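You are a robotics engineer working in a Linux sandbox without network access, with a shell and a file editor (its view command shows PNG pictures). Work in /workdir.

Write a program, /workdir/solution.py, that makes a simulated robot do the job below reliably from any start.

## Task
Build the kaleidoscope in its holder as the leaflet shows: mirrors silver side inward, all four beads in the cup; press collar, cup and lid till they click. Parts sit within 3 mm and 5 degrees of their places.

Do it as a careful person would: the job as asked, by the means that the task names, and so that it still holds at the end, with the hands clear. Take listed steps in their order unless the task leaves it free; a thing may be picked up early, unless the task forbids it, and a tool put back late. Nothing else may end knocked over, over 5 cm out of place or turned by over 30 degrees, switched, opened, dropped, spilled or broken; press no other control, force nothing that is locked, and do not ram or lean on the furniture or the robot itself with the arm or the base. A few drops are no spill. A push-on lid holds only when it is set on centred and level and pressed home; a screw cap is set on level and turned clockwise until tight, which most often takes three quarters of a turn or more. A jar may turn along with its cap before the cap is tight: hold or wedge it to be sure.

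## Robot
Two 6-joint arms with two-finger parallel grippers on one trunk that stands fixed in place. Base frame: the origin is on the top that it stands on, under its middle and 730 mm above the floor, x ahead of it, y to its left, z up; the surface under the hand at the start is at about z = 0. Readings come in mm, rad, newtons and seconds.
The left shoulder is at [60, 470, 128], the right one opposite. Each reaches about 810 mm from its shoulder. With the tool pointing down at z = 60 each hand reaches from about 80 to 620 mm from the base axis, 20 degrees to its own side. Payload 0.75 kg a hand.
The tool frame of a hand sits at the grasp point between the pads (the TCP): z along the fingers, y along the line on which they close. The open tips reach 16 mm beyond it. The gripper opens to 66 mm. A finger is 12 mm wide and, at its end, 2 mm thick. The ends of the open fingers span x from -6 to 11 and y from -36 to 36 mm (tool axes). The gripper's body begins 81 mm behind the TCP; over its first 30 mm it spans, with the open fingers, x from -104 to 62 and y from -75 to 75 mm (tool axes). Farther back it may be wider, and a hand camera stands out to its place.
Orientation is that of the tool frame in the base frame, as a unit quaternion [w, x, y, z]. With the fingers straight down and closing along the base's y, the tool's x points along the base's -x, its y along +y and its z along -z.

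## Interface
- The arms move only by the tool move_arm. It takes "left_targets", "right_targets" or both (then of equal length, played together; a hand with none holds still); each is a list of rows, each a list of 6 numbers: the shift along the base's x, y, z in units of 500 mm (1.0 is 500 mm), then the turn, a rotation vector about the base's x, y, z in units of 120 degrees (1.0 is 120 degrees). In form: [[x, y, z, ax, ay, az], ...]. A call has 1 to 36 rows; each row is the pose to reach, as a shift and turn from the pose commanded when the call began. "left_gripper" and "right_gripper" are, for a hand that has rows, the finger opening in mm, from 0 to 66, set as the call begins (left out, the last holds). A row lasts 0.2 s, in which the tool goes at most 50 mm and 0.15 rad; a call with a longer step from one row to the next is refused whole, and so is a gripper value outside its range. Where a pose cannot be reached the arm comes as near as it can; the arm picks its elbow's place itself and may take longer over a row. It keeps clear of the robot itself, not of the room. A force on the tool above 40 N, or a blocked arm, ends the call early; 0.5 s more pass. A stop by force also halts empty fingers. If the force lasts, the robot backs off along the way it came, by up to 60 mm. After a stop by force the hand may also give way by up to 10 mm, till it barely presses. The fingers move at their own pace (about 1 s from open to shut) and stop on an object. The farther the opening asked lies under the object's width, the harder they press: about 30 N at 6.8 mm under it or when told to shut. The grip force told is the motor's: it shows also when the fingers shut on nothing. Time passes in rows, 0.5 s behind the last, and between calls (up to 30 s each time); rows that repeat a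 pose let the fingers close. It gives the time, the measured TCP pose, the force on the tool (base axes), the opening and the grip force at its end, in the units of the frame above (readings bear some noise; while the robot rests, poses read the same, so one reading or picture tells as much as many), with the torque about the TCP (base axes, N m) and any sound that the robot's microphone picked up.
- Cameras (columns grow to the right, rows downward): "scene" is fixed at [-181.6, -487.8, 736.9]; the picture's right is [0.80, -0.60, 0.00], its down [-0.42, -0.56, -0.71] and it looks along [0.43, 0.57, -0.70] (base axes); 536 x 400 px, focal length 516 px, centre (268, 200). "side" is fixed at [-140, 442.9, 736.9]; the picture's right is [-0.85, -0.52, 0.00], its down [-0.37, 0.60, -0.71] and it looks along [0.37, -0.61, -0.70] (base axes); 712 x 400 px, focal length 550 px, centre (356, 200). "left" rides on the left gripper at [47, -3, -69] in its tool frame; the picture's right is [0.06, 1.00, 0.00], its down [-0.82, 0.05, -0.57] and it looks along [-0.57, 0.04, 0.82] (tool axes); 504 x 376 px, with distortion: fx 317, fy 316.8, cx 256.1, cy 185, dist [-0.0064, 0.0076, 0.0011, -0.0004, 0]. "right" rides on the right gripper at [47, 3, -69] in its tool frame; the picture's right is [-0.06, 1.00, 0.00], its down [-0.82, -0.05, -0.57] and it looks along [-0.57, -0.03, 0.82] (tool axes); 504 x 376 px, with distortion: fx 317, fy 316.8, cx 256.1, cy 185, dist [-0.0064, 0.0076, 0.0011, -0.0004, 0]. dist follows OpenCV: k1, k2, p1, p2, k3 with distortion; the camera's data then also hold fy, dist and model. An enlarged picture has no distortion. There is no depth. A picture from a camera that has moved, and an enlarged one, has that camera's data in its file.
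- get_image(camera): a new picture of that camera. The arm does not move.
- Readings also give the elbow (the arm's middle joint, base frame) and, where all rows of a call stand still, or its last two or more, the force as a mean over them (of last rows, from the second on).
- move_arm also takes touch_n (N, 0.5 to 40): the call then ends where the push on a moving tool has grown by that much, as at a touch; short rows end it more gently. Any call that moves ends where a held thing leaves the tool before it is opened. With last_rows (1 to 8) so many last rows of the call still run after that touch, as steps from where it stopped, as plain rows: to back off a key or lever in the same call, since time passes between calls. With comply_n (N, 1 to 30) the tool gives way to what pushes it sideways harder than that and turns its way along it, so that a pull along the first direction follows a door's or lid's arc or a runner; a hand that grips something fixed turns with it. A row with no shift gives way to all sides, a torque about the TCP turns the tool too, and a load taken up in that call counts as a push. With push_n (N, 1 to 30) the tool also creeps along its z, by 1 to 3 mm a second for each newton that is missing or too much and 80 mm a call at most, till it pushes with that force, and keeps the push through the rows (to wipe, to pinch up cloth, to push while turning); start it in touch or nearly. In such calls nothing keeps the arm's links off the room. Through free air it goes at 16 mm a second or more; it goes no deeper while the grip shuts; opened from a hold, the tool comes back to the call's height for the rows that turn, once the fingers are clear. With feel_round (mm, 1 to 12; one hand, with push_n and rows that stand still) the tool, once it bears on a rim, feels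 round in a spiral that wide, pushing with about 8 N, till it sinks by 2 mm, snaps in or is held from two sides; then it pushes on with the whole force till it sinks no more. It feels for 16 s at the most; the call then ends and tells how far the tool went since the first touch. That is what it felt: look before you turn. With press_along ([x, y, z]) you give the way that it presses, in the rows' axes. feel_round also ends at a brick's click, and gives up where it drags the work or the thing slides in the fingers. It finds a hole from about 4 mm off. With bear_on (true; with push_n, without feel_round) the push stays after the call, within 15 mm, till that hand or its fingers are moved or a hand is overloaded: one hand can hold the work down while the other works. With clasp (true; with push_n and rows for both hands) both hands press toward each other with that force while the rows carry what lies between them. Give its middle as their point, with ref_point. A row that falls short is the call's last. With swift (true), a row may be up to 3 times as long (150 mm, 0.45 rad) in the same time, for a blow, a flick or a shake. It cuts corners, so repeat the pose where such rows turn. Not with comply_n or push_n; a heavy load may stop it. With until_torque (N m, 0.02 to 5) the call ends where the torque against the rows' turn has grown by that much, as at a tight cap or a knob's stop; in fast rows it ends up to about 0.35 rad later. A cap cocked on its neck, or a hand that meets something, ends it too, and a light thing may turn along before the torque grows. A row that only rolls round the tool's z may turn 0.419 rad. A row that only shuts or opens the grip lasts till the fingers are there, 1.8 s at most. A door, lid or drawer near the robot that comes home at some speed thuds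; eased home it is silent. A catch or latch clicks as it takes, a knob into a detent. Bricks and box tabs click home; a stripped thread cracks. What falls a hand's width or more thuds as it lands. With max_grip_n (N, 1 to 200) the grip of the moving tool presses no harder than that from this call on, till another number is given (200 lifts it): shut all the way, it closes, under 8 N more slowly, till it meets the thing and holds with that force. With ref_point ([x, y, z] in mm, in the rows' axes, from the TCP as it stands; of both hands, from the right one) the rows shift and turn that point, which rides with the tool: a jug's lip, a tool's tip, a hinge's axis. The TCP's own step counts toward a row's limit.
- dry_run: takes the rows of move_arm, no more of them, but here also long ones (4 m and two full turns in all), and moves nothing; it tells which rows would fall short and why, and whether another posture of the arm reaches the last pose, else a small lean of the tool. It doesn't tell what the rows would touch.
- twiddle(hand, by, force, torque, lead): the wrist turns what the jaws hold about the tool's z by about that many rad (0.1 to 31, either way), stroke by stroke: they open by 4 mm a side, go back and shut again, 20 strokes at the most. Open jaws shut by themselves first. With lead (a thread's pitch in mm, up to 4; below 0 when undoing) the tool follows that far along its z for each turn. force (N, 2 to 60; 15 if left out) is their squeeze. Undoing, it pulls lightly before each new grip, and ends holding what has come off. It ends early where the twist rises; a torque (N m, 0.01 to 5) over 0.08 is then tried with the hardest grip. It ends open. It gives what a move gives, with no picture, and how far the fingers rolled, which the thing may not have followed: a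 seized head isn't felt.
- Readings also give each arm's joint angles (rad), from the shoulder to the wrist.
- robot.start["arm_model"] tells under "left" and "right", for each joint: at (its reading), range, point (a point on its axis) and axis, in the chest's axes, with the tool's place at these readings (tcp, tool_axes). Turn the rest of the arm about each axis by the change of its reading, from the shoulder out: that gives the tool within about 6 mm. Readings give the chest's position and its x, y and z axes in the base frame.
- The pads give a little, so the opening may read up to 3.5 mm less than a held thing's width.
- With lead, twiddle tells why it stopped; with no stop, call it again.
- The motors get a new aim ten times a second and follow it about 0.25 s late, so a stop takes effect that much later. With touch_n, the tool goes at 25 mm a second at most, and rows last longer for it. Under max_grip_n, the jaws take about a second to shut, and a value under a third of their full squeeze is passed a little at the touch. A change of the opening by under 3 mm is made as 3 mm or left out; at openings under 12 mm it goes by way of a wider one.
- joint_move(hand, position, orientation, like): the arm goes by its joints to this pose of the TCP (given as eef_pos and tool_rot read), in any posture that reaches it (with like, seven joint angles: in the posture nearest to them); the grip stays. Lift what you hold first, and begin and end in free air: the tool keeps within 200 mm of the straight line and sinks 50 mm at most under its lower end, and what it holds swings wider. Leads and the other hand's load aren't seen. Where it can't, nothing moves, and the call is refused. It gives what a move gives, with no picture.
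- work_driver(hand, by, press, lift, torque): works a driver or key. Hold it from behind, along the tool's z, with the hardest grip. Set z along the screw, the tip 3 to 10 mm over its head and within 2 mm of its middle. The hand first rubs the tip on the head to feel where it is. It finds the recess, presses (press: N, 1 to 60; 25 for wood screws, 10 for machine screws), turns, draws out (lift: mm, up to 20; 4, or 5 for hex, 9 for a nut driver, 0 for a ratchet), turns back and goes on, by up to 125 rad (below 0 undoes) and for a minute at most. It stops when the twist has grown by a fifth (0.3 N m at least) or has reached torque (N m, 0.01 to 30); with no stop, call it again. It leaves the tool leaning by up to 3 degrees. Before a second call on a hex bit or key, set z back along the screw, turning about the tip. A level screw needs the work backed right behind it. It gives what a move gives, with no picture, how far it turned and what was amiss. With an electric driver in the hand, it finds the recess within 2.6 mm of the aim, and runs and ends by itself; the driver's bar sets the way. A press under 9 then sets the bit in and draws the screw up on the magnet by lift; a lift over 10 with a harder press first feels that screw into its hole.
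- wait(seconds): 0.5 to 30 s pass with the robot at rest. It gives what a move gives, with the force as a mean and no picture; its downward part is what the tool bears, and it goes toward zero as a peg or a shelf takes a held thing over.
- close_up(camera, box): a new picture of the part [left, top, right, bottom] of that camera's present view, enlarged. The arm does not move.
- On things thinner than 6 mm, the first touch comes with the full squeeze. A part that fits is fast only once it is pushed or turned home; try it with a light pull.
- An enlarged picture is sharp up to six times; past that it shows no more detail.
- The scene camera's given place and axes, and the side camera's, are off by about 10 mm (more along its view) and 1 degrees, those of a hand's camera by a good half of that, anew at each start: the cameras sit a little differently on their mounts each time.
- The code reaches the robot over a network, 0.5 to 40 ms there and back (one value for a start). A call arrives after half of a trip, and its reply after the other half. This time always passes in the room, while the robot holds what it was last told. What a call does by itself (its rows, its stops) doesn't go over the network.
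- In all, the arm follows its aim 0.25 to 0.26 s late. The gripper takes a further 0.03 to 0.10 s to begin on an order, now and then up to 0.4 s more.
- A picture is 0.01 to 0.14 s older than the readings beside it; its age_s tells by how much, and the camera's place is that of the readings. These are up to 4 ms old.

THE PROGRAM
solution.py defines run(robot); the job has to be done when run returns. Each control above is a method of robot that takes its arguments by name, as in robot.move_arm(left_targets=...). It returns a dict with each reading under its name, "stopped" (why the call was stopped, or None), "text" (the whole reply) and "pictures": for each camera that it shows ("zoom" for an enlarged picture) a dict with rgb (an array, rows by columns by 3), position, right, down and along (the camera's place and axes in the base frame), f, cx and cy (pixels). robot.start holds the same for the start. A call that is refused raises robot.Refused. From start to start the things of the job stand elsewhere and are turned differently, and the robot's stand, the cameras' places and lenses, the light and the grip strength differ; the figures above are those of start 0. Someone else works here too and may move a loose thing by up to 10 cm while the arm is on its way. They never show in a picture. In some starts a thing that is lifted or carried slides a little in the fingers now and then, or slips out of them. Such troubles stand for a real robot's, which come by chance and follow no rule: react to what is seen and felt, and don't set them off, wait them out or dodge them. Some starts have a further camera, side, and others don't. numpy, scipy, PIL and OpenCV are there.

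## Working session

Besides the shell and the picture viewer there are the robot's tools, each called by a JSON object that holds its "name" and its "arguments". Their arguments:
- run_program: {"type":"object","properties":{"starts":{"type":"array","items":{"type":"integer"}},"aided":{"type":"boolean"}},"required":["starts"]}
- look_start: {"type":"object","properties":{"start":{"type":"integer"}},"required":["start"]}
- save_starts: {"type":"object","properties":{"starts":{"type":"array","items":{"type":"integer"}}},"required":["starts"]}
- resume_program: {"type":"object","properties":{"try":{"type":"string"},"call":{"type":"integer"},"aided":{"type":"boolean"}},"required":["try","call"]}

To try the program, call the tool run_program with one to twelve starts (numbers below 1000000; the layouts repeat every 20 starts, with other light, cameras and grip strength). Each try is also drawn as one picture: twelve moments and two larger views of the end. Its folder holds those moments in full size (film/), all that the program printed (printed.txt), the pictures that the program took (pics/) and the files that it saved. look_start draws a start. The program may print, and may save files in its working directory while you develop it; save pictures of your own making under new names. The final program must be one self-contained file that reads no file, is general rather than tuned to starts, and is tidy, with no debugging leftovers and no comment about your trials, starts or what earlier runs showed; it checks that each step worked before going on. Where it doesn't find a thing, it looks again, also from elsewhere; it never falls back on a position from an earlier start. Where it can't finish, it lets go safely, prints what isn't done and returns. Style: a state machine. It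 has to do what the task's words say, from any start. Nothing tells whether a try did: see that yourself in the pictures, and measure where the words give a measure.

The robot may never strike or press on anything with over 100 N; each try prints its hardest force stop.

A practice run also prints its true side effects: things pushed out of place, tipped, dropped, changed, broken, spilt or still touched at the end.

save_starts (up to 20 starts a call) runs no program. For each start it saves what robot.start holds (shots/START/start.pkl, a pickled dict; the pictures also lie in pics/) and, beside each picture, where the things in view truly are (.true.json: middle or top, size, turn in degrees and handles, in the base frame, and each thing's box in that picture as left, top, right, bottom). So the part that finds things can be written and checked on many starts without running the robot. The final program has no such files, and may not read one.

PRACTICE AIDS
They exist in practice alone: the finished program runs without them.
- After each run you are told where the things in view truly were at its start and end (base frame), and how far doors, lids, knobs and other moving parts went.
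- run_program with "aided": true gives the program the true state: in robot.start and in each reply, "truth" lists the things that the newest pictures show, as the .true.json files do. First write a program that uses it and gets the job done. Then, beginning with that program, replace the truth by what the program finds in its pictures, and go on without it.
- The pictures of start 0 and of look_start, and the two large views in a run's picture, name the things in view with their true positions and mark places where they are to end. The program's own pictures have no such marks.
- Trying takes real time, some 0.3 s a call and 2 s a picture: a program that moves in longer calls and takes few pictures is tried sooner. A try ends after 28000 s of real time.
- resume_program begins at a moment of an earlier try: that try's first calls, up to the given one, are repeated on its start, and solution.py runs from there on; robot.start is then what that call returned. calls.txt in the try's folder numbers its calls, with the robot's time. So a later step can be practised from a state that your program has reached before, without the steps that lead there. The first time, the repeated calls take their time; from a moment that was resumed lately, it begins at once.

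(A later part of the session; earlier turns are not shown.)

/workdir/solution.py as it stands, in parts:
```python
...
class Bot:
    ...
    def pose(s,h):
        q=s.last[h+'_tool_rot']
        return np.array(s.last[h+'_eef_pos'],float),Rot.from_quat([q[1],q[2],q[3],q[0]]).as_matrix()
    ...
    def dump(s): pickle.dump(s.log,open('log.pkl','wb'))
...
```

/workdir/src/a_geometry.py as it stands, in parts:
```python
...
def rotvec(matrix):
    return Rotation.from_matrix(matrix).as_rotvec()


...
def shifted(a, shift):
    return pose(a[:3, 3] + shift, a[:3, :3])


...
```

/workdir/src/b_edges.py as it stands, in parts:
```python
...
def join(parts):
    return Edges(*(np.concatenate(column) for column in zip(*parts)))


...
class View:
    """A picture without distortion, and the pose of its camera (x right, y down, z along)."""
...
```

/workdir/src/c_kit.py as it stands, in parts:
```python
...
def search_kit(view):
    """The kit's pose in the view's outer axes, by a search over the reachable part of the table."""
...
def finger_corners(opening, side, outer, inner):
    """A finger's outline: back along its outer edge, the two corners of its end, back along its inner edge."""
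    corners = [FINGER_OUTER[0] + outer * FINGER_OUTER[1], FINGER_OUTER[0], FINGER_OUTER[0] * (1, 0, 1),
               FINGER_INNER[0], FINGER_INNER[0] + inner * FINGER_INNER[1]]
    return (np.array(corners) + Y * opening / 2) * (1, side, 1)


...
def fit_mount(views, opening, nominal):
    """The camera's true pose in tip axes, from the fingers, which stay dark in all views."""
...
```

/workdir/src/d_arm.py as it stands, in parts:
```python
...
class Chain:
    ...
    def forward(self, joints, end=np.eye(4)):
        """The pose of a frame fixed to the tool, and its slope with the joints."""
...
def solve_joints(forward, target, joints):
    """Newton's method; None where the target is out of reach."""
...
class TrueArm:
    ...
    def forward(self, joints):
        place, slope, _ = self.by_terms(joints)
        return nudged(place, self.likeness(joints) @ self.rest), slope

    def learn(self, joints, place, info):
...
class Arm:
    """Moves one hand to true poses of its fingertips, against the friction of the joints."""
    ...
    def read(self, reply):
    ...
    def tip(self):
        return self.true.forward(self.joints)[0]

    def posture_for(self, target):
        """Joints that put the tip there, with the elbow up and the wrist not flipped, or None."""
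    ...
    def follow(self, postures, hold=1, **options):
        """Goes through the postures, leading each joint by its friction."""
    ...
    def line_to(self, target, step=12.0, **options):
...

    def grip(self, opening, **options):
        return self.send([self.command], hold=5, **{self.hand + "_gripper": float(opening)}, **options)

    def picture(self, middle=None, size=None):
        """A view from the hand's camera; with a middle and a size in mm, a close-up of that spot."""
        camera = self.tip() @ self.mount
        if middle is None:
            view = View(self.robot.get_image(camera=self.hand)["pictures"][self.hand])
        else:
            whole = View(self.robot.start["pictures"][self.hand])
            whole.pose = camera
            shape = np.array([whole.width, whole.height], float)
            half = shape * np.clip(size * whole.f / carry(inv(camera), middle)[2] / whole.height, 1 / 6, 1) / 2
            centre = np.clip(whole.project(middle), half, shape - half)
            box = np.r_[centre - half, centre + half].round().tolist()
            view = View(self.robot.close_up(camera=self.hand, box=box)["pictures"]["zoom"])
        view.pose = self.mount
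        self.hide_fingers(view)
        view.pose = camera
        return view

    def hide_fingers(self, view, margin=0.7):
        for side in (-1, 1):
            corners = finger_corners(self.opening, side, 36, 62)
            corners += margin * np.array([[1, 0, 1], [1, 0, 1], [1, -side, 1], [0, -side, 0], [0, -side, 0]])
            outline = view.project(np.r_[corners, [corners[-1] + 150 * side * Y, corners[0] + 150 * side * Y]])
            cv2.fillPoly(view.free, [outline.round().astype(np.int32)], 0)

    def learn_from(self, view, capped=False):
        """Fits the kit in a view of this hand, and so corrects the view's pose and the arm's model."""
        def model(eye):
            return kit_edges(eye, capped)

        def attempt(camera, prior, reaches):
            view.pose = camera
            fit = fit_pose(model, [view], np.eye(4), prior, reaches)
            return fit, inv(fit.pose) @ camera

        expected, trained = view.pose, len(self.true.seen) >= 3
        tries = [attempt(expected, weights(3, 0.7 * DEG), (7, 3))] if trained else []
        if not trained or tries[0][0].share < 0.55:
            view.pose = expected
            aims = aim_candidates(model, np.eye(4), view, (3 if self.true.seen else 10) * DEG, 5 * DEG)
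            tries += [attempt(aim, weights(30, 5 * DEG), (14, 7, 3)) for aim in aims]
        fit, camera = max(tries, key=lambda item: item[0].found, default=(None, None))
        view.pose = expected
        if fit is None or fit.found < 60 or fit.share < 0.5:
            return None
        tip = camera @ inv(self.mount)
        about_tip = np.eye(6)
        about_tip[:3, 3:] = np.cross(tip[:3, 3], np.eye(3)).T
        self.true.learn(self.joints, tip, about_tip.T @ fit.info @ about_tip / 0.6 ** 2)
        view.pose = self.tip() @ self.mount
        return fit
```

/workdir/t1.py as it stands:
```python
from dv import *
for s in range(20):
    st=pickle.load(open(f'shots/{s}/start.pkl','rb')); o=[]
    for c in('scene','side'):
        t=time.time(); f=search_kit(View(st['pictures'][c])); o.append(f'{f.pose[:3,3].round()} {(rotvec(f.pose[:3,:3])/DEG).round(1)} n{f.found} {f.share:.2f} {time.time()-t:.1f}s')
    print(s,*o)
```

View /workdir/start0/pics/000_scene.png

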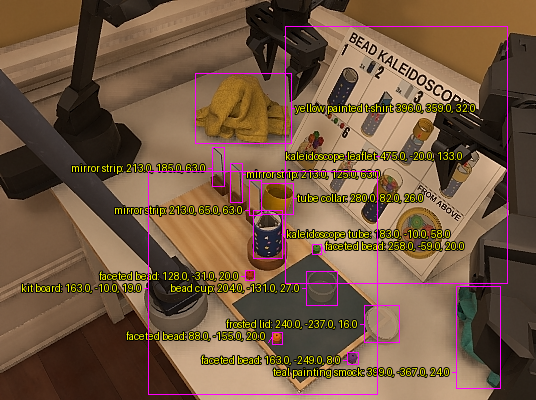

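```bash
cd /workdir && cat dev_list.py devlib.py; python3 dev_list.py | head -80; cat shots/0/pics/*scene*.true.json | head -c 3500
```

```text
import json,glob,pickle
for s in range(20):
    T={}
    seen=set()
    out=[]
    for c in ['scene','side','left','right']:
        try: j=json.load(open(f'shots/{s}/pics/000_{c}.true.json'))
        except: print('no',c); continue
        for t in j['things']:
            k=(t['name'],tuple(t['centre']))
            if k in seen: continue
            seen.add(k); out.append((c,t))
    st=pickle.load(open(f'shots/{s}/start.pkl','rb'))
    print('==',s,st['left_eef_pos'],st['right_eef_pos'],st['arm_model']['left']['point'][0],st['arm_model']['right']['point'][0], st['chest position'])
    for c,t in sorted(out,key=lambda x:x[1]['name']):
        print('  ',c[:2] if c!='scene' else '  ',t['name'],[int(x) for x in t['centre']],t.get('size'),t.get('yaw'),t.get('tilt'),t.get('foot_top_z'))
import numpy as np, cv2, pickle, time
from scipy.spatial.transform import Rotation as Rot
np.set_printoptions(precision=2,suppress=True,linewidth=160)
DOWN=np.diag([-1.,1,-1])
def rv(v): return Rot.from_rotvec(v).as_matrix()
def lg(R): return Rot.from_matrix(R).as_rotvec()
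def ori(yaw=0,pitch=0,roll=0):
    return rv([0,0,np.radians(yaw)])@rv([0,np.radians(pitch),0])@rv([np.radians(roll),0,0])@DOWN
class Bot:
    def __init__(s,robot):
        s.r=robot; s.last=robot.start; s.log=[]; s.n=0
        s.cmd={h:s.pose(h) for h in('left','right')}
    def pose(s,h):
        q=s.last[h+'_tool_rot']
        return np.array(s.last[h+'_eef_pos'],float),Rot.from_quat([q[1],q[2],q[3],q[0]]).as_matrix()
    def go(s,h,p,R,grip=None,step=40,hold=1,**kw):
        p0,R0=s.cmd[h]; d=np.array(p,float)-p0; w=lg(R@R0.T)
        n=int(max(1,np.ceil(np.linalg.norm(d)/step),np.ceil(np.linalg.norm(w)/0.13)))
        rows=[list(d*k/n/500)+list(w*k/n/np.radians(120)) for k in range(1,n+1)]
        rows+=[rows[-1]]*hold
        a={h+'_targets':rows[:36]}
        if grip is not None: a[h+'_gripper']=grip
        s.last=r=s.r.move_arm(**a,**kw)
        s.cmd[h]=(np.array(p,float),R)
        pm,Rm=s.pose(h)
        print('go',h,np.array(p,float),'err',pm-p,np.degrees(lg(Rm@R.T)),'F',r[h+'_contact_force'],'w',r[h+'_gripper_width'],r['stopped'] or '')
        return r
    def pic(s,c,box=None,tag=''):
        r=s.r.get_image(camera=c) if box is None else s.r.close_up(camera=c,box=[float(b) for b in box])
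        p=list(r['pictures'].values())[0]
        s.log.append(dict(cam=c,box=box,pic=p,tag=tag,read={k:v for k,v in s.last.items() if k not in('pictures','text')},truth=r.get('truth')))
        return p
    def at(s,c,X,size,tag=''):
        p=s.camera(c)
        d=np.array(X,float)-p[0]; z=d@p[3]; u=p[5]+p[4]*(d@p[1])/z; v=p[6]+p[4]*(d@p[2])/z; h=p[4]*size/z/2
        return s.pic(c,[u-h*4/3,v-h,u+h*4/3,v+h],tag)
    def camera(s,c):
        p=s.r.start['pictures'][c]
        if c in('scene','side'): return [p[k] for k in('position','right','down','along','f','cx','cy')]
        q=s.r.start[c+'_tool_rot']; R0=Rot.from_quat([q[1],q[2],q[3],q[0]]).as_matrix(); p0=np.array(s.r.start[c+'_eef_pos'])
        pm,Rm=s.pose(c); M=Rm@R0.T
        return [pm+M@(p['position']-p0),M@p['right'],M@p['down'],M@p['along'],p['f'],p['cx'],p['cy']]
    def dump(s): pickle.dump(s.log,open('log.pkl','wb'))
CAM=np.array([47,0,-69.]); LOOK=np.array([-.57,0,.82])
def viewpose(X,dist,yaw=0,pitch=0,roll=0):
    R=ori(yaw,pitch,roll)
    return np.array(X,float)-R@(CAM+LOOK*dist),R
class Kin:
    def __init__(s,start,h):
        m=start['arm_model'][h]; k=[0,1,3,4,5,6]; s.k=k
        c=np.array([0,0,128.])
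        s.at=np.array(m['at'])[k]; s.rng=np.array(m['range'])[k]
        s.pt=np.array(m['point'])[k]+c; s.ax=np.array(m['axis'])[k]; s.ax/=np.linalg.norm(s.ax,axis=1)[:,None]
        s.p=np.array(m['tcp'])+c; s.R=Rot.from_matrix(np.array(m['tool_axes']).T).as_matrix()
    def fk(s,q,jac=False):
        R=np.eye(3);t=np.zeros(3);A=[];P=[]
        for j in range(6):
            A.append(R@s.ax[j]);P.append(R@s.pt[j]+t)
            r=rv(s.ax[j]*(q[j]-s.at[j])); t=t+R@(s.pt[j]-r@s.pt[j]); R=R@r
        p=R@s.p+t
        if not jac: return p,R@s.R
        A=np.array(A);P=np.array(P)
        return p,R@s.R,np.vstack([np.cross(A,p-P).T,A.T])
    def ik(s,p,R,q):
        q=np.array(q,float)
        for i in range(60):
            a,B,J=s.fk(q,True); e=np.r_[p-a,lg(R@B.T)*200]; J=J*np.array([1,1,1,200,200,200])[:,None]
            if np.abs(e).max()<1e-3: return q
            d=np.linalg.solve(J.T@J+4*np.eye(6),J.T@e); q+=d*min(1,0.3/np.abs(d).max())
        return None
== 0 [277.9, 78.6, 295.0] [337.6, -246.2, 261.5] [60.0, 470.0, -48.0] [60.0, -470.0, -48.0] [-0.1, -0.0, 128.0]
      bead cup [204, -131, 27] [50.0, 50.0, 30.0] -166.0 0 [12.0, 42.0]
      faceted bead [128, -31, 20] [16.0, 16.0, 15.0] -48.0 0 [12.0, 27.0]
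      faceted bead [258, -59, 20] [16.0, 16.0, 15.0] -7.0 0 [12.0, 27.0]
      faceted bead [88, -155, 20] [16.0, 16.0, 15.0] 77.0 0 [12.0, 27.0]
      faceted bead [163, -249, 8] [16.0, 16.0, 15.0] 132.0 0 [0.0, 15.0]
      frosted lid [240, -237, 16] [57.0, 57.0, 12.0] -55.0 22 [-2.0, 34.0]
      kaleidoscope leaflet [475, -20, 133] [420.0, 193.0, 265.0] -94.0 0 [0.0, 265.0]
      kaleidoscope tube [183, -10, 58] [50.0, 50.0, 92.0] -90.0 0 [12.0, 104.0]
      kit board [163, -10, 19] [460.0, 200.0, 38.0] -90.0 0 [0.0, 38.0]
      mirror strip [213, 185, 63] [30.0, 2.0, 102.0] -90.0 0 [12.0, 114.0]
      mirror strip [213, 125, 63] [30.0, 2.0, 102.0] -90.0 0 [12.0, 114.0]
      mirror strip [213, 65, 63] [30.0, 2.0, 102.0] -90.0 0 [12.0, 114.0]
      teal painting smock [399, -367, 24] None None None None
      tube collar [280, 82, 26] [57.0, 57.0, 36.0] -156.0 17 [-3.0, 54.0]
      yellow painted t-shirt [396, 359, 32] None None None None
== 1 [293.6, 196.5, 261.6] [345.9, -73.0, 260.4] [60.0, 470.0, -48.0] [60.0, -470.0, -48.0] [0.0, 0.0, 128.0]
      bead cup [208, -55, 27] [50.0, 50.0, 30.0] 90.0 0 [12.0, 42.0]
      faceted bead [109, 92, 20] [16.0, 16.0, 15.0] -43.0 0 [12.0, 27.0]
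      faceted bead [299, 20, 8] [16.0, 16.0, 15.0] -112.0 180 [0.0, 15.0]
      faceted bead [160, -142, 20] [16.0, 16.0, 15.0] 132.0 0 [12.0, 27.0]
      faceted bead [99, -62, 20] [16.0, 16.0, 15.0] 87.0 0 [12.0, 27.0]
      frosted lid [227, -155, 18] [57.0, 57.0, 12.0] 28.0 0 [12.0, 24.0]
      kaleidoscope leaflet [443, 43, 133] [420.0, 193.0, 265.0] -96.0 0 [0.0, 265.0]
      kaleidoscope tube [183, 40, 58] [50.0, 50.0, 92.0] -90.0 0 [12.0, 104.0]
      kit board [163, 40, 19] [460.0, 200.0, 38.0] -90.0 0 [0.0, 38.0]
      mirror strip [213, 235, 63] [30.0, 2.0, 102.0] -90.0 0 [12.0, 114.0]
      mirror strip [213, 175, 63] [30.0, 2.0, 102.0] -90.0 0 [12.0, 114.0]
      mirror strip [213, 115, 63] [30.0, 2.0, 102.0] -90.0 0 [12.0, 114.0]
      teal painting smock [399, -317, 24] None None None None
      tube collar [97, 249, 30] [57.0, 57.0, 36.0] 144.0 0 [12.0, 48.0]
      yellow painted t-shirt [396, 409, 32] None None None None
== 2 [292.7, 335.6, 262.3] [300.5, -470.3, 325.1] [60.0, 470.0, -48.0] [60.0, -470.0, -48.0] [0.1, 0.0, 127.9]
      bead cup [78, 181, 27] [50.0, 50.0, 30.0] 43.0 0 [12.0, 42.0]
      faceted bead [136, -55, 20] [16.0, 16.0, 15.0] -2.0 0 [12.0, 27.0]
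      faceted bead [211, -53, 20] [16.0, 16.0, 15.0] -63.0 0 [12.0, 27.0]
      faceted bead [260, -159, 20] [16.0, 16.0, 15.0] 56.0 0 [12.0, 27.0]
      faceted bead [249, 12, 20] [16.0, 16.0, 15.0] 96.0 0 [12.0, 27.0]
      frosted lid [208, -143, 18] [57.0, 57.0, 12.0] 90.0 0 [12.0, 24.0]
      kaleidoscope leaflet [434, 50, 133] [420.0, 193.0, 265.0] -101.0 0 [0.0, 265.0]
      kaleidoscope tube [183, 40, 58] [50.0, 50.0, 92.0] -90.0 0 [12.0, 104.0]
      kit board [163, 40, 19] [460.0, 200.0, 38.0] -90.0 0 [0.0, 38.0]
      mirror strip [213, 235, 63] [30.0, 2.0, 102.0] -90.0 0 [12.0, 114.0]
      mirror strip [213, 175, 63] [30.0, 2.0, 102.0] -90.0 0 [12.0, 114.0]
      mirror strip [213, 115, 63] [30.0, 2.0, 102.0] -90.0 0 [12.0, 114.0]
      teal painting smock [399, -317, 24] None None None None
      tube collar [151, 279, 28] [57.0, 57.0, 36.0] -137.0 25 [-5.0, 61.0]
      yellow painted t-shirt [396, 409, 32] None None None None
== 3 [341.1, 303.0, 261.8] [300.5, -470.0, 325.1] [60.0, 470.0, -48.0] [60.0, -470.0, -48.0] [-0.1, 0.0, 128.0]
      bead cup [252, -58, 27] [50.0, 50.0, 30.0] 114.0 0 [12.0, 42.0]
      faceted bead [133, 110, 20] [16.0, 16.0, 15.0] 32.0 0 [12.0, 27.0]
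      faceted bead [251, 118, 20] [16.0, 16.0, 15.0] -22.0 0 [12.0, 27.0]
      faceted bead [180, 105, 20] [16.0, 16.0, 15.0] -38.0 0 [12.0, 27.0]
      faceted bead [133, -89, 20] [16.0, 16.0, 15.0] 101.0 0 [12.0, 27.0]
      frosted lid [188, -181, 18] [57.0, 57.0, 12.0] 172.0 0 [12.0, 24.0]
      kaleidoscope leaflet [490, 4, 133] [420.0, 193.0, 265.0] -89.0 0 [0.0, 265.0]
      kaleidoscope tube [183, 40, 58] [50.0, 50.0, 92.0] -90.0 0 [12.0, 104.0]
      kit board [163, 40, 19] [460.0, 200.0, 38.0] -90.0 0 [0.0, 38.0]
      mirror strip [213, 235, 63] [30.0, 2.0, 102.0] -90.0 0 [12.0, 114.0]
      mirror strip [213, 175, 63] [30.0, 2.0, 102.0] -90.0 0 [12.0, 114.0]
      mirror strip [213, 115, 63] [30.0, 2.0, 102.0] -90.0 0 [12.0, 114.0]
      teal painting smock [399, -317, 24] None None None None
      tube collar [99, 269, 30] [57.0, 57.0, 36.0] 79.0 0 [12.0, 48.0]
      yellow painted t-shirt [396, 409, 32] None None None None
== 4 [322.3, 380.0, 333.7] [300.7, -470.0, 324.9] [60.0, 470.0, -48.0] [60.0, -470.0, -48.0] [-0.0, 0.0, 128.2]
      bead cup [53, 183, 24] [50.0, 50.0, 30.0] 110.0 26 [-4.0, 52.0]
      faceted bead [86, 2, 20] [16.0, 16.0, 15.0] -92.0 0 [12.0, 27.0]
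      faceted bead [168, 238, 20] [16.0, 16.0, 15.0] 79.0 0 [12.0, 27.0]
      faceted bead [195, -74, 20] [16.0, 16.0, 15.0] -153.0 0 [12.0, 27.0]
      faceted bead [205, -112, 20] [16.0, 16.0, 15.0] 163.0 0 [12.0, 27.0]
      frosted lid [198, -172, 18] [57.0, 57.0, 12.0] 27.0 0 [12.0, 24.0]
      mirror strip [213, 235, 63] [30.0, 2.0, 102.0] -90.0 0 [12.0, 114.0]
      mirror strip [213, 175, 63] [30.0, 2.0, 102.0] -90.0 0 [12.0, 114.0]
      mirror strip [213, 115, 63] [30.0, 2.0, 102.0] -90.0 0 [12.0, 114.0]
      teal painting smock [399, -317, 24] None None None None
      tube collar [280, 216, 26] [57.0, 57.0, 36.0] -83.0 17 [-1.0, 52.0]
      yellow painted t-shirt [396, 409, 32] None None None None
== 5 [322.5, 142.9, 261.1] [280.1, -70.2, 286.1] [60.0, 470.0, -48.0] [60.0, -470.0, -48.0] [0.1, -0.1, 127.9]
      bead cup [272, 5, 24] [50.0, 50.0, 30.0] 70.0 27 [-4.0, 52.0]
      faceted bead [138, 123, 20] [16.0, 16.0, 15.0] -123.0 0 [12.0, 27.0]
{"time_s": 0.0, "things": [{"name": "mirror strip", "centre": [213.0, 185.0, 63.0], "size": [30.0, 2.0, 102.0], "yaw": -90.0, "tilt": 0, "foot_top_z": [12.0, 114.0], "box": [212, 147, 224, 186]}, {"name": "mirror strip", "centre": [213.0, 125.0, 63.0], "size": [30.0, 2.0, 102.0], "yaw": -90.0, "tilt": 0, "foot_top_z": [12.0, 114.0], "box": [230, 163, 242, 202]}, {"name": "mirror strip", "centre": [213.0, 65.0, 63.0], "size": [30.0, 2.0, 102.0], "yaw": -90.0, "tilt": 0, "foot_top_z": [12.0, 114.0], "box": [249, 180, 261, 215]}, {"name": "faceted bead", "centre": [128.0, -31.0, 20.0], "size": [16.0, 16.0, 15.0], "yaw": -48.0, "tilt": 0, "foot_top_z": [12.0, 27.0], "box": [245, 270, 254, 280]}, {"name": "faceted bead", "centre": [258.0, -59.0, 20.0], "size": [16.0, 16.0, 15.0], "yaw": -7.0, "tilt": 0, "foot_top_z": [12.0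, 27.0], "box": [312, 244, 321, 254]}, {"name": "faceted bead", "centre": [88.0, -155.0, 20.0], "size": [16.0, 16.0, 15.0], "yaw": 77.0, "tilt": 0, "foot_top_z": [12.0, 27.0], "box": [272, 332, 282, 344]}, {"name": "faceted bead", "centre": [163.0, -249.0, 8.0], "size": [16.0, 16.0, 15.0], "yaw": 132.0, "tilt": 0, "foot_top_z": [0.0, 15.0], "box": [347, 352, 358, 364]}, {"name": "tube collar", "centre": [280.0, 82.0, 26.0], "size": [57.0, 57.0, 36.0], "yaw": -156.0, "tilt": 17, "foot_top_z": [-3.0, 54.0], "box": [261, 183, 293, 214]}, {"name": "bead cup", "centre": [204.0, -131.0, 27.0], "size": [50.0, 50.0, 30.0], "yaw": -166.0, "tilt": 0, "foot_top_z": [12.0, 42.0], "box": [306, 271, 337, 305]}, {"name": "frosted lid", "centre": [240.0, -237.0, 16.0], "size": [57.0, 57.0, 12.0], "yaw": -55.0, "tilt": 22, "foot_top_z": [-2.0, 34.0], "box": [364, 305, 399, 342]}, {"name": "teal painting smock", "centre": [399.0, -367.0, 24.0], "corners": [[302.0, -426.0, 2.0], [477.0, -466.0, 2.0], [473.0, -320.0, 2.0], [354.0, -298.0, 13.0]], "top_z": 88.0, "own_corners": [[412.0, -271.0, 5.0], [487.0, -453.0, 3.0], [423.0, -410.0, 8.0], [344.0, -373.0, 3.0]], "lies_open": 0.2, "neck": [465.0, -343.0, 1.0], "box": [456, 286, 500, 388]}, {"name": "kaleidoscope tube", "centre": [183.0, -10.0, 58.0], "size": [50.0, 50.0, 92.0], "yaw": -90.0, "tilt": 0, "foot_top_z": [12.0, 104.0], "box": [253, 210, 282, 258]}, {"name": "kaleidoscope leaflet", "centre": [475.0, -20.0, 133.0], "size": [420.0, 193.0, 265.0], "yaw": -94.0, "tilt": 0, "foot_top_z": [0.0, 265.0], "box": [285, 26, 507, 283]}, {"name": "kit board", "centre": [163.0, -10.0, 19.0], "size": [460.0, 200.0, 38.0], "yaw": -90.0, "tilt": 0, "foot_top_z": [0.0, 38.0], "box": [148, 171, 377, 394]}, {"name": "yellow painted t-shirt", "centre":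 [396.0, 359.0, 32.0], "corners": [[295.0, 410.0, 4.0], [443.0, 242.0, 8.0], [495.0, 315.0, 2.0], [325.0, 459.0, 4.0]], "top_z": 111.0, "own_corners": [[317.0, 355.0, 1.0], [389.0, 363.0, 1.0], [445.0, 261.0, 1.0], [341.0, 436.0, 1.0]], "lies_open": 0.2, "neck": [480.0, 337.0, 5.0], "box": [195, 73, 291, 143]}]}Traceback (most recent call last):
  File "/workdir/dev_list.py", line 16, in <module>
    print('  ',c[:2] if c!='scene' else '  ',t['name'],[int(x) for x in t['centre']],t.get('size'),t.get('yaw'),t.get('tilt'),t.get('foot_top_z'))
    ~~~~~^^^^^^^^^^^^^^^^^^^^^^^^^^^^^^^^^^^^^^^^^^^^^^^^^^^^^^^^^^^^^^^^^^^^^^^^^^^^^^^^^^^^^^^^^^^^^^^^^^^^^^^^^^^^^^^^^^^^^^^^^^^^^^^^^^^^^^^^^
BrokenPipeError: [Errno 32] Broken pipe
```

```bash
cd /workdir && rm -f fits.pkl fits2.pkl && mkdir -p old dev && mv an?.py t1.py kit0.py fingerG.pkl old/ && python3 - <<'E'
import re
s=open('src/d_arm.py').read()
s=s.replace('''    def grip(self, opening, **options):''','''    def sweep_to(self, goal):
        """Takes the tip straight to its place in that posture, while the joints turn evenly."""
        start, end = self.tip()[:3, 3], self.true.forward(goal)[0][:3, 3]
        count = int(max(np.linalg.norm(end - start) / 30, np.abs(goal - self.joints).max() / 0.13)) + 1
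        postures = []
        for share in np.arange(1, count + 1) / count:
            joints = self.joints + share * (goal - self.joints)
            place = pose(start + share * (end - start), self.true.forward(joints)[0][:3, :3])
            straight = solve_joints(self.true.forward, place, joints)
            postures.append(joints if straight is None or straight[2] < 0.5 else straight)
        return self.follow(postures)

    def grip(self, opening, **options):''')
s=s.replace('''        view.pose = self.mount
        self.hide_fingers(view)
        view.pose = camera
        return view

    def hide_fingers(self, view, margin=0.7):
        for side in (-1, 1):
            corners = finger_corners(self.opening, side, 36, 62)
''','''        view.joints, view.opening = self.joints, self.opening
        self.place_view(view)
        return view

    def place_view(self, view, margin=0.7):
        """Gives a view of this hand its pose in kit axes, and masks the fingers in it."""
        view.pose, view.free = self.mount, np.ones_like(view.free)
        for side in (-1, 1):
            corners = finger_corners(view.opening, side, 36, 62)
''')
s=s.replace('''            cv2.fillPoly(view.free, [outline.round().astype(np.int32)], 0)
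''','''            cv2.fillPoly(view.free, [outline.round().astype(np.int32)], 0)
        view.pose = self.true.forward(view.joints)[0] @ self.mount
''')
s=s.replace('''        self.true.learn(self.joints, tip, about_tip.T @ fit.info @ about_tip / 0.6 ** 2)
        view.pose = self.tip() @ self.mount
''','''        self.true.learn(view.joints, tip, about_tip.T @ fit.info @ about_tip / 0.6 ** 2)
        self.place_view(view)
''')
open('src/d_arm.py','w').write(s)
E
cat > build.py <<'E'
import glob,sys
parts=sorted(glob.glob('/workdir/src/[a-y]_*.py'))+sys.argv[1:]
open('/workdir/solution.py','w').write(''.join(open(f).read() for f in parts))
compile(open('/workdir/solution.py').read(),'solution.py','exec')
print('built',len(open('/workdir/solution.py').readlines()),'lines')
E
cat > dev/z1.py <<'E'


import pickle, time
np.set_printoptions(precision=2,suppress=True,linewidth=200)
DOWN=np.diag([-1.,1,-1])
LOG=[]
def keep(tag,arm,view):
    d=dict(view.__dict__); d['rgb']=view.rgb.round().astype(np.uint8); d['tag']=tag; d['hand']=arm.hand
    LOG.append(d); return view
def looking(arm,spot,dist,yaw,tilt):
    """tip pose whose camera looks at spot; tilt = angle of view from vertical"""
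    R=rot(Z*yaw*DEG)@rot(Y*(35-tilt)*DEG)@DOWN
    cam=pose(rotation=R)@arm.mount
    return pose(np.array(spot)-cam[:3,2]*dist-cam[:3,3],R)
def go(arm,target,safe=175):
    q=arm.posture_for(target)
    if q is None: return False
    here=arm.tip()
    if here[2,3]<safe-5: arm.line_to(shifted(here,Z*(safe-here[2,3])),step=25)
    if target[2,3]<safe:
        q2=arm.posture_for(shifted(target,Z*(safe-target[2,3])))
        if q2 is None: return False
        s=arm.sweep_to(q2); s=s or arm.line_to(target,step=20)
    else: s=arm.sweep_to(q)
    e=gap(target,arm.tip())
    print('go',arm.hand,target[:3,3],'err',e[:3],e[3:]/DEG,'lag',arm.lag*1e3,s or '')
    return True
def run(robot):
    t0=time.process_time()
    kit=search_kit(View(robot.start['pictures']['scene'])).pose
    kit=pose(kit[:3,3]*(1,1,0),rot(Z*rotvec(kit[:3,:3])[2]))
    print('kit',kit[:3,3],rotvec(kit[:3,:3])/DEG)
    arms={h:Arm(robot,h) for h in('left','right')}
    for a in arms.values(): a.true.stand=inv(kit)
    park={h:inv(kit)@pose((230,s*400,230),DOWN) for h,s in(('left',1),('right',-1))}
    for h,a in arms.items(): go(a,park[h])
    truth={}
    for c in ('scene','side'):
        try: r=robot.get_image(camera=c)
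        except robot.Refused: continue
        for t in r['truth']: truth[(t['name'],tuple(t['centre']))]=t
    tube=[t for t in truth.values() if t['name']=='kaleidoscope tube'][0]
    O=np.array(tube['centre'])*(1,1,0)
    things=[(t['name'],np.array(t['centre'])-O) for t in truth.values()]
    for h,s in(('left',1),('right',-1)):
        a=arms[h]; a.grip(20)
        views=[]
        for spot,dist,yaw,tilt in[((-10,s*150,12),330,-s*10,15),((-10,s*90,12),330,-s*90,25),((-10,s*40,12),330,-s*60,35),((-10,s*90,12),330,-s*130,25),((-10,s*150,12),330,s*60,25)]:
            if go(a,looking(a,spot,dist,yaw,tilt)): views.append(a.picture())
            else: print('no',spot,yaw,tilt)
        m,fit=fit_mount(views,views[0].opening,a.mount)
        print('mount',gap(m,a.mount)[:3],gap(m,a.mount)[3:]/DEG,fit.found,fit.share,fit.error); a.mount=m
        for v in views:
            a.place_view(v); before=v.pose; f=a.learn_from(v); keep('over',a,v)
            print('learn',f and (f.found,round(f.share,2),round(f.error,2)),gap(v.pose,before)[:3],gap(v.pose,before)[3:]/DEG)
        a.grip(60)
        def study(tag,spot,size,dist,poses):
            for yaw,tilt in poses:
                T=looking(a,spot,dist,-s*yaw,tilt)
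                if T[2,3]<135: T=looking(a,spot,dist+(135-T[2,3])/np.cos(tilt*DEG),-s*yaw,tilt)
                if not go(a,T): print('no',tag,yaw,tilt); continue
                v=a.picture(); before=v.pose; f=a.learn_from(v); keep(tag+'_wide',a,v)
                print('learn',f and (f.found,round(f.share,2),round(f.error,2)),gap(v.pose,before)[:3],gap(v.pose,before)[3:]/DEG)
                keep(tag,a,a.picture(np.array(spot,float),size))
        if h=='left':
            study('tube',(0,0,100),62,150,[(90,0),(90,20),(90,35),(30,35),(-30,35),(150,35),(210,35),(0,15)])
            study('mirror',(30,195,60),130,200,[(90,45),(45,45),(0,45),(135,45)])
        for n,p in things:
            if n in('tube collar','bead cup','frosted lid') and p[1]*s>0:
                study(n,p,85,190,[(90,5),(90,35),(20,35),(150,35),(60,50)])
        for n,p in [t for t in things if t[0]=='faceted bead' and t[1][1]*s>0][:1]:
            study(n,p,35,190,[(90,5),(90,45)])
        # settle experiment
        T=pose((0,0,150),rot(Z*-s*90*DEG)@DOWN); go(a,T)
        rng=np.random.default_rng(0)
        for k in range(4):
            G=shifted(T,rng.normal(size=3)*4); out=[]
            for i in range(5):
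                a.line_to(G); out.append(gap(G,a.tip())[:3])
            print('settle',*out)
        go(a,park[h])
    print('cpu',time.process_time()-t0)
    pickle.dump(dict(log=LOG,things=things,truth=list(truth.values()),arms={h:dict(mount=a.mount,terms=a.true.terms,stand=a.true.stand,seen=a.true.seen,rest=a.true.rest) for h,a in arms.items()},start={k:v for k,v in robot.start.items()}),open('log.pkl','wb'))
E
python3 build.py dev/z1.py
```

```text
built 760 lines
```

{"name": "run_program", "arguments": {"starts": [1,2], "aided": true}}

```text
start 1: the program ran to its end; ended at 272 s after 222 calls; force stops 0; side effects: none; picture: runs/006_start1/film.png
truly, at the start (base frame, mm): mirror strip middle [213.0, 235.0, 63.0], turned -90.0 degrees; mirror strip middle [213.0, 175.0, 63.0], turned -90.0 degrees; mirror strip middle [213.0, 115.0, 63.0], turned -90.0 degrees; faceted bead middle [109.0, 92.0, 20.0], turned -43.0 degrees; faceted bead middle [299.0, 20.0, 8.0], turned -112.0 degrees; faceted bead middle [160.0, -142.0, 20.0], turned 132.0 degrees; faceted bead middle [99.0, -62.0, 20.0], turned 87.0 degrees; tube collar middle [97.0, 249.0, 30.0], turned 144.0 degrees; bead cup middle [208.0, -55.0, 27.0], turned 90.0 degrees; frosted lid middle [227.0, -155.0, 18.0], turned 28.0 degrees; kaleidoscope leaflet middle [443.0, 43.0, 133.0], turned -96.0 degrees; kaleidoscope tube middle [183.0, 40.0, 58.0], turned -90.0 degrees; kit board middle [163.0, 40.0, 19.0], turned -90.0 degrees; yellow painted t-shirt middle [396.0, 409.0, 32.0], its own corners (two of the hem, then the upper outer ends) [[317.0, 405.0, 1.0], [389.0, 413.0, 1.0], [445.0, 311.0, 1.0], [341.0, 486.0, 1.0]], the middle of its top edge [480.0, 387.0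, 5.0], 20% lying open; teal painting smock middle [399.0, -317.0, 24.0], its own corners (two of the hem, then the upper outer ends) [[412.0, -221.0, 5.0], [487.0, -403.0, 3.0], [424.0, -360.0, 8.0], [344.0, -323.0, 3.0]], the middle of its top edge [465.0, -293.0, 1.0], 20% lying open
truly, at the end (base frame, mm): mirror strip middle [213.0, 235.0, 63.0], turned -90.0 degrees; mirror strip middle [213.0, 175.0, 63.0], turned -90.0 degrees; mirror strip middle [213.0, 115.0, 63.0], turned -90.0 degrees; faceted bead middle [109.0, 92.0, 20.0], turned -43.0 degrees; faceted bead middle [299.0, 20.0, 8.0], turned -112.0 degrees; faceted bead middle [160.0, -142.0, 20.0], turned 132.0 degrees; faceted bead middle [99.0, -62.0, 20.0], turned 87.0 degrees; tube collar middle [97.0, 249.0, 30.0], turned 144.0 degrees; bead cup middle [208.0, -55.0, 27.0], turned 90.0 degrees; frosted lid middle [227.0, -155.0, 18.0], turned 28.0 degrees; yellow painted t-shirt middle [396.0, 409.0, 32.0], its own corners (two of the hem, then the upper outer ends) [[317.0, 405.0, 1.0], [389.0, 413.0, 1.0], [445.0, 311.0, 1.0], [341.0, 486.0, 1.0]], the middle of its top edge [480.0, 387.0, 5.0], 20% lying open; teal painting smock middle [399.0, -317.0, 24.0], its own corners (two of the hem, then the upper outer ends) [[412.0, -221.0, 5.0], [487.0, -403.0, 3.0], [424.0, -360.0, 8.0], [344.0, -323.0, 3.0]], the middle of its top edge [465.0, -293.0, 1.0], 20% lying open; kaleidoscope tube middle [183.0, 40.0, 58.0], turned -90.0 degrees; kit board middle [163.0, 40.0, 19.0], turned -90.0 degrees; kaleidoscope leaflet middle [443.0, 43.0, 133.0], turned -96.0 degrees
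 [-0.06 -0.59 -0.34] lag [-4.11 -1.42 -2.54 15.04 18.09 -4.76] 
learn (403, 0.85, 0.4) [ 0.59 -0.84  0.55] [-0.21  0.09 -0.01]
go right [ -66.74 -124.59  135.  ] err [1.06 1.83 2.32] [-0.23  0.49  0.26] lag [ 6.44 -2.8   8.1  -1.18  6.87 11.36] 
learn (233, 0.98, 0.21) [-0.72  0.97 -0.61] [ 0.07 -0.1   0.03]
go right [ 106.64 -146.26  135.  ] err [-0.83  0.22 -0.69] [ 0.39 -0.42 -0.06] lag [ -1.09  11.56 -20.19  12.19  38.61   1.51] 
learn (396, 0.85, 0.37) [ 1.11 -1.67 -2.05] [ 0.21  0.33 -0.13]
go right [ -56.77 -226.86  135.03] err [1.22 1.75 3.61] [-0.11 -0.11 -0.23] lag [ -1.2  -10.3    2.58  12.36  13.11  -6.65] 
learn (386, 0.85, 0.38) [-0.28  0.76 -0.25] [-0.12 -0.04  0.02]
go right [  41.16 -222.28  134.99] err [ 0.07 -0.22  2.47] [ 0.31 -0.11  0.01] lag [-3.16 -3.45  0.67 17.01 14.16 -0.22] 
learn (117, 0.91, 0.34) [0.25 0.27 0.49] [ 0.08  0.01 -0.15]
go right [  40.1  -297.62  135.01] err [1.37 2.53 1.93] [ 0.28 -0.55 -0.11] lag [ -8.63  -6.15  -6.47  18.59  25.33 -11.05] 
learn (289, 0.9, 0.44) [0.55 0.03 1.02] [-0.11  0.    0.07]
go right [ -53.76 -226.44  135.01] err [0.13 1.7  0.83] [0.14 0.6  0.07] lag [ 6.45 -8.18 -0.75  4.99 12.97 10.06] 
learn (129, 0.87, 0.23) [ 0.02  0.11 -0.27] [ 0.01 -0.05  0.01]
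go right [ 130.92 -249.68  135.01] err [-0.17  1.77 -1.63] [ 0.65 -0.53 -0.16] lag [ -1.72   6.23 -20.76   9.33  45.65  -2.28] 
learn (319, 0.94, 0.51) [0.95 1.44 0.63] [-0.12  0.01  0.26]
go right [ -43.48 -335.93  135.04] err [1.95 0.37 1.61] [ 0.04 -0.15 -0.2 ] lag [ -0.74 -13.98  -9.14  12.89  28.28  -6.91] 
learn (344, 0.77, 0.47) [-0.8  -0.18 -1.11] [ 0.09 -0.12 -0.14]
no faceted bead 90 5
go right [ 110.87 -170.95  135.03] err [0.62 0.92 2.13] [ 0.3  -0.56  0.01] lag [-3.73 -2.   -9.53 18.53 29.17 -8.46] 
learn (206, 0.88, 0.51) [-1.39 -0.32  0.48] [-0.07 -0.42 -0.25]
go right [  0.   0. 150.] err [-1.58 -1.49  5.18] [ 0.16 -0.14  0.27] lag [-4.09 11.45 -4.6  16.95 15.21 -1.15] 
settle [ 0.18 -0.78 -0.6 ] [ 0.36 -0.34 -0.97] [-0.11  0.97 -1.33] [ 1.    1.05 -2.35] [-0.37 -0.87 -3.52]
settle [0.45 0.39 5.58] [-1.16  1.43  0.56] [-0.54  0.36  2.4 ] [-0.46  0.4  -1.03] [ 0.98 -0.92 -0.12]
settle [-0.93 -0.34  0.83] [-0.44 -0.1   0.  ] [-0.1  -0.45  1.74] [ 0.8  -0.29 -8.84] [0.52 0.02 0.51]
settle [ 0.96 -0.34  3.57] [-0.25 -0.52  1.74] [-0.47  0.01  2.18] [-0.46  0.08  0.82] [-0.47  0.13 -0.35]
go right [  48.51 -431.81  230.  ] err [ 1.63  2.84 -6.65] [-0.51  2.   -0.46] lag [-5.5  -6.32 -9.47 11.13 13.89 -3.61] 
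cpu 9.492418919999999

start 2: the program ran to its end; ended at 264 s after 214 calls; force stops 0; side effects: none; picture: runs/006_start2/film.png
truly, at the start (base frame, mm): mirror strip middle [213.0, 235.0, 63.0], turned -90.0 degrees; mirror strip middle [213.0, 175.0, 63.0], turned -90.0 degrees; mirror strip middle [213.0, 115.0, 63.0], turned -90.0 degrees; faceted bead middle [136.0, -55.0, 20.0], turned -2.0 degrees; faceted bead middle [211.0, -53.0, 20.0], turned -63.0 degrees; faceted bead middle [260.0, -159.0, 20.0], turned 56.0 degrees; faceted bead middle [249.0, 12.0, 20.0], turned 96.0 degrees; tube collar middle [151.0, 279.0, 28.0], turned -137.0 degrees; bead cup middle [78.0, 181.0, 27.0], turned 43.0 degrees; frosted lid middle [208.0, -143.0, 18.0], turned 90.0 degrees; yellow painted t-shirt middle [396.0, 409.0, 32.0], its own corners (two of the hem, then the upper outer ends) [[317.0, 405.0, 1.0], [389.0, 413.0, 1.0], [445.0, 311.0, 1.0], [341.0, 486.0, 1.0]], the middle of its top edge [480.0, 387.0, 5.0], 20% lying open; teal painting smock middle [399.0, -317.0, 24.0], its own corners (two of the hem, then the upper outer ends) [[412.0, -221.0, 5.0], [487.0, -403.0, 3.0], [423.0, -360.0, 8.0], [344.0, -323.0, 3.0]], the middle of its top edge [465.0, -293.0, 1.0], 20% lying open; kaleidoscope leaflet middle [434.0, 50.0, 133.0], turned -101.0 degrees; kaleidoscope tube middle [183.0, 40.0, 58.0], turned -90.0 degrees; kit board middle [163.0, 40.0, 19.0], turned -90.0 degrees
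truly, at the end (base frame, mm): mirror strip middle [213.0, 235.0, 63.0], turned -90.0 degrees; mirror strip middle [213.0, 175.0, 63.0], turned -90.0 degrees; mirror strip middle [213.0, 115.0, 63.0], turned -90.0 degrees; faceted bead middle [136.0, -55.0, 20.0], turned -2.0 degrees; faceted bead middle [211.0, -53.0, 20.0], turned -63.0 degrees; faceted bead middle [260.0, -159.0, 20.0], turned 56.0 degrees; faceted bead middle [249.0, 12.0, 20.0], turned 96.0 degrees; tube collar middle [151.0, 279.0, 28.0], turned -137.0 degrees; bead cup middle [78.0, 181.0, 27.0], turned 43.0 degrees; frosted lid middle [208.0, -143.0, 18.0], turned 90.0 degrees; yellow painted t-shirt middle [396.0, 409.0, 32.0], its own corners (two of the hem, then the upper outer ends) [[317.0, 405.0, 1.0], [389.0, 413.0, 1.0], [445.0, 311.0, 1.0], [341.0, 486.0, 1.0]], the middle of its top edge [480.0, 387.0, 5.0], 20% lying open; teal painting smock middle [399.0, -317.0, 24.0], its own corners (two of the hem, then the upper outer ends) [[412.0, -221.0, 5.0], [487.0, -403.0, 3.0], [423.0, -360.0, 8.0], [344.0, -323.0, 3.0]], the middle of its top edge [465.0, -293.0, 1.0], 20% lying open; kaleidoscope tube middle [183.0, 40.0, 58.0], turned -90.0 degrees; kaleidoscope leaflet middle [434.0, 50.0, 133.0], turned -101.0 degrees; kit board middle [163.0, 40.0, 19.0], turned -90.0 degrees
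24  0.04] lag [-5.16  2.49  8.37 -3.28 -3.32 -7.92] 
go right [ -90.14 -162.42  197.87] err [ 1.92  0.49 -3.18] [-0.01 -0.18 -0.17] lag [-3.    0.87  3.84 -1.43  2.89 -7.6 ] 
go right [  55.46 -180.76  220.41] err [-0.01 -0.3   4.01] [ 0.59 -0.9  -0.04] lag [ -6.22   8.02   2.72   4.34   5.75 -11.61] 
go right [-58.7  -49.26 220.41] err [ 0.42 -2.08  3.4 ] [0.81 0.38 0.26] lag [-2.05 17.51 -5.04 -2.12 10.78 -4.58] 
mount [-4.96  4.28 -3.91] [0.77 0.11 0.3 ] 190 1.0 0.16216974774995985
learn (160, 0.99, 0.33) [-14.88 -17.52   6.08] [5.72 1.32 1.96]
learn (391, 0.86, 0.29) [3.66 1.28 2.41] [-1.15  0.63  0.61]
learn (329, 0.83, 0.37) [-0.44  0.3   1.09] [-0.1   0.23 -0.1 ]
learn (259, 0.97, 0.28) [ 1.13  0.15 -0.59] [0.04 0.04 0.08]
learn (337, 0.93, 0.24) [ 1.36 -0.57 -0.2 ] [-0.14  0.17  0.32]
go right [  22.15 -212.35  134.98] err [-1.62 -0.47 -0.72] [-0.22  0.41 -0.01] lag [-2.36 14.2  -1.56  0.45  2.24 -4.62] 
learn (176, 0.98, 0.41) [-0.32  0.93 -0.33] [-0.19  0.12 -0.05]
go right [  20.34 -288.08  135.01] err [0.08 2.6  2.17] [ 0.33 -0.25  0.39] lag [-5.12  7.76 -1.14  0.48  2.84 -8.7 ] 
learn (304, 0.91, 0.39) [ 0.02 -1.16  1.34] [-0.15  0.1   0.05]
go right [ -75.34 -214.56  135.01] err [-0.43 -0.25  1.97] [ 0.31 -0.06  0.3 ] lag [-5.35  9.17  7.24 -4.38 -1.47 -6.28] 
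learn (192, 0.98, 0.21) [-0.19  0.37 -0.69] [-0.02 -0.14  0.11]
go right [ 113.67 -239.58  135.01] err [ 0.08  0.03 -0.42] [ 0.03 -0.22  0.17] lag [-6.42 10.33  4.4   7.    8.46 -6.7 ] 
learn (345, 0.92, 0.47) [ 0.56  0.07 -0.77] [-0.06  0.22  0.11]
go right [ -65.53 -325.74  135.09] err [-0.23 -1.06  2.02] [ 0.47 -0.23  0.17] lag [-4.88 -0.87  2.89  3.06  8.03 -4.01] 
learn (353, 0.76, 0.42) [ 0.04 -1.24 -1.72] [0.21 0.06 0.13]
no faceted bead 90 5
go right [ -52.91 -236.79  135.05] err [ 0.   -1.34  1.8 ] [-0.03 -0.1   0.12] lag [ 1.4   0.28 10.71  4.3   3.36 -3.49] 
learn (513, 0.9, 0.38) [-0.52  0.57 -0.1 ] [ 0.02 -0.03 -0.12]
settle [-1.79  0.26 12.3 ] [-0.08 -1.24  5.67] [0.63 1.07 5.38] [ 0.87 -0.86 -0.08] [-0.92 -1.49 -0.54]
settle [ 0.37 -0.7   2.17] [0.82 0.86 1.78] [-0.44 -0.41 -5.98] [-0.44  1.64  4.7 ] [-0.49  1.28  1.94]
settle [-0.86  0.42  0.97] [ 0.3  -0.71 -0.23] [ 0.88 -1.46  2.32] [1.02 0.36 1.74] [-0.13  0.43  1.22]
settle [ 1.79 -1.81 -1.27] [ 0.2   0.57 -1.01] [-0.1   1.   -0.77] [-0.17  0.28 -0.72] [-0.74  0.72 -0.54]
go right [  47.71 -426.38  230.  ] err [  0.11   0.27 -12.2 ] [-0.4   1.24 -0.07] lag [ 1.04 -9.27 19.24 -1.86 -1.54 -4.37] 
cpu 9.243886459999999
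```

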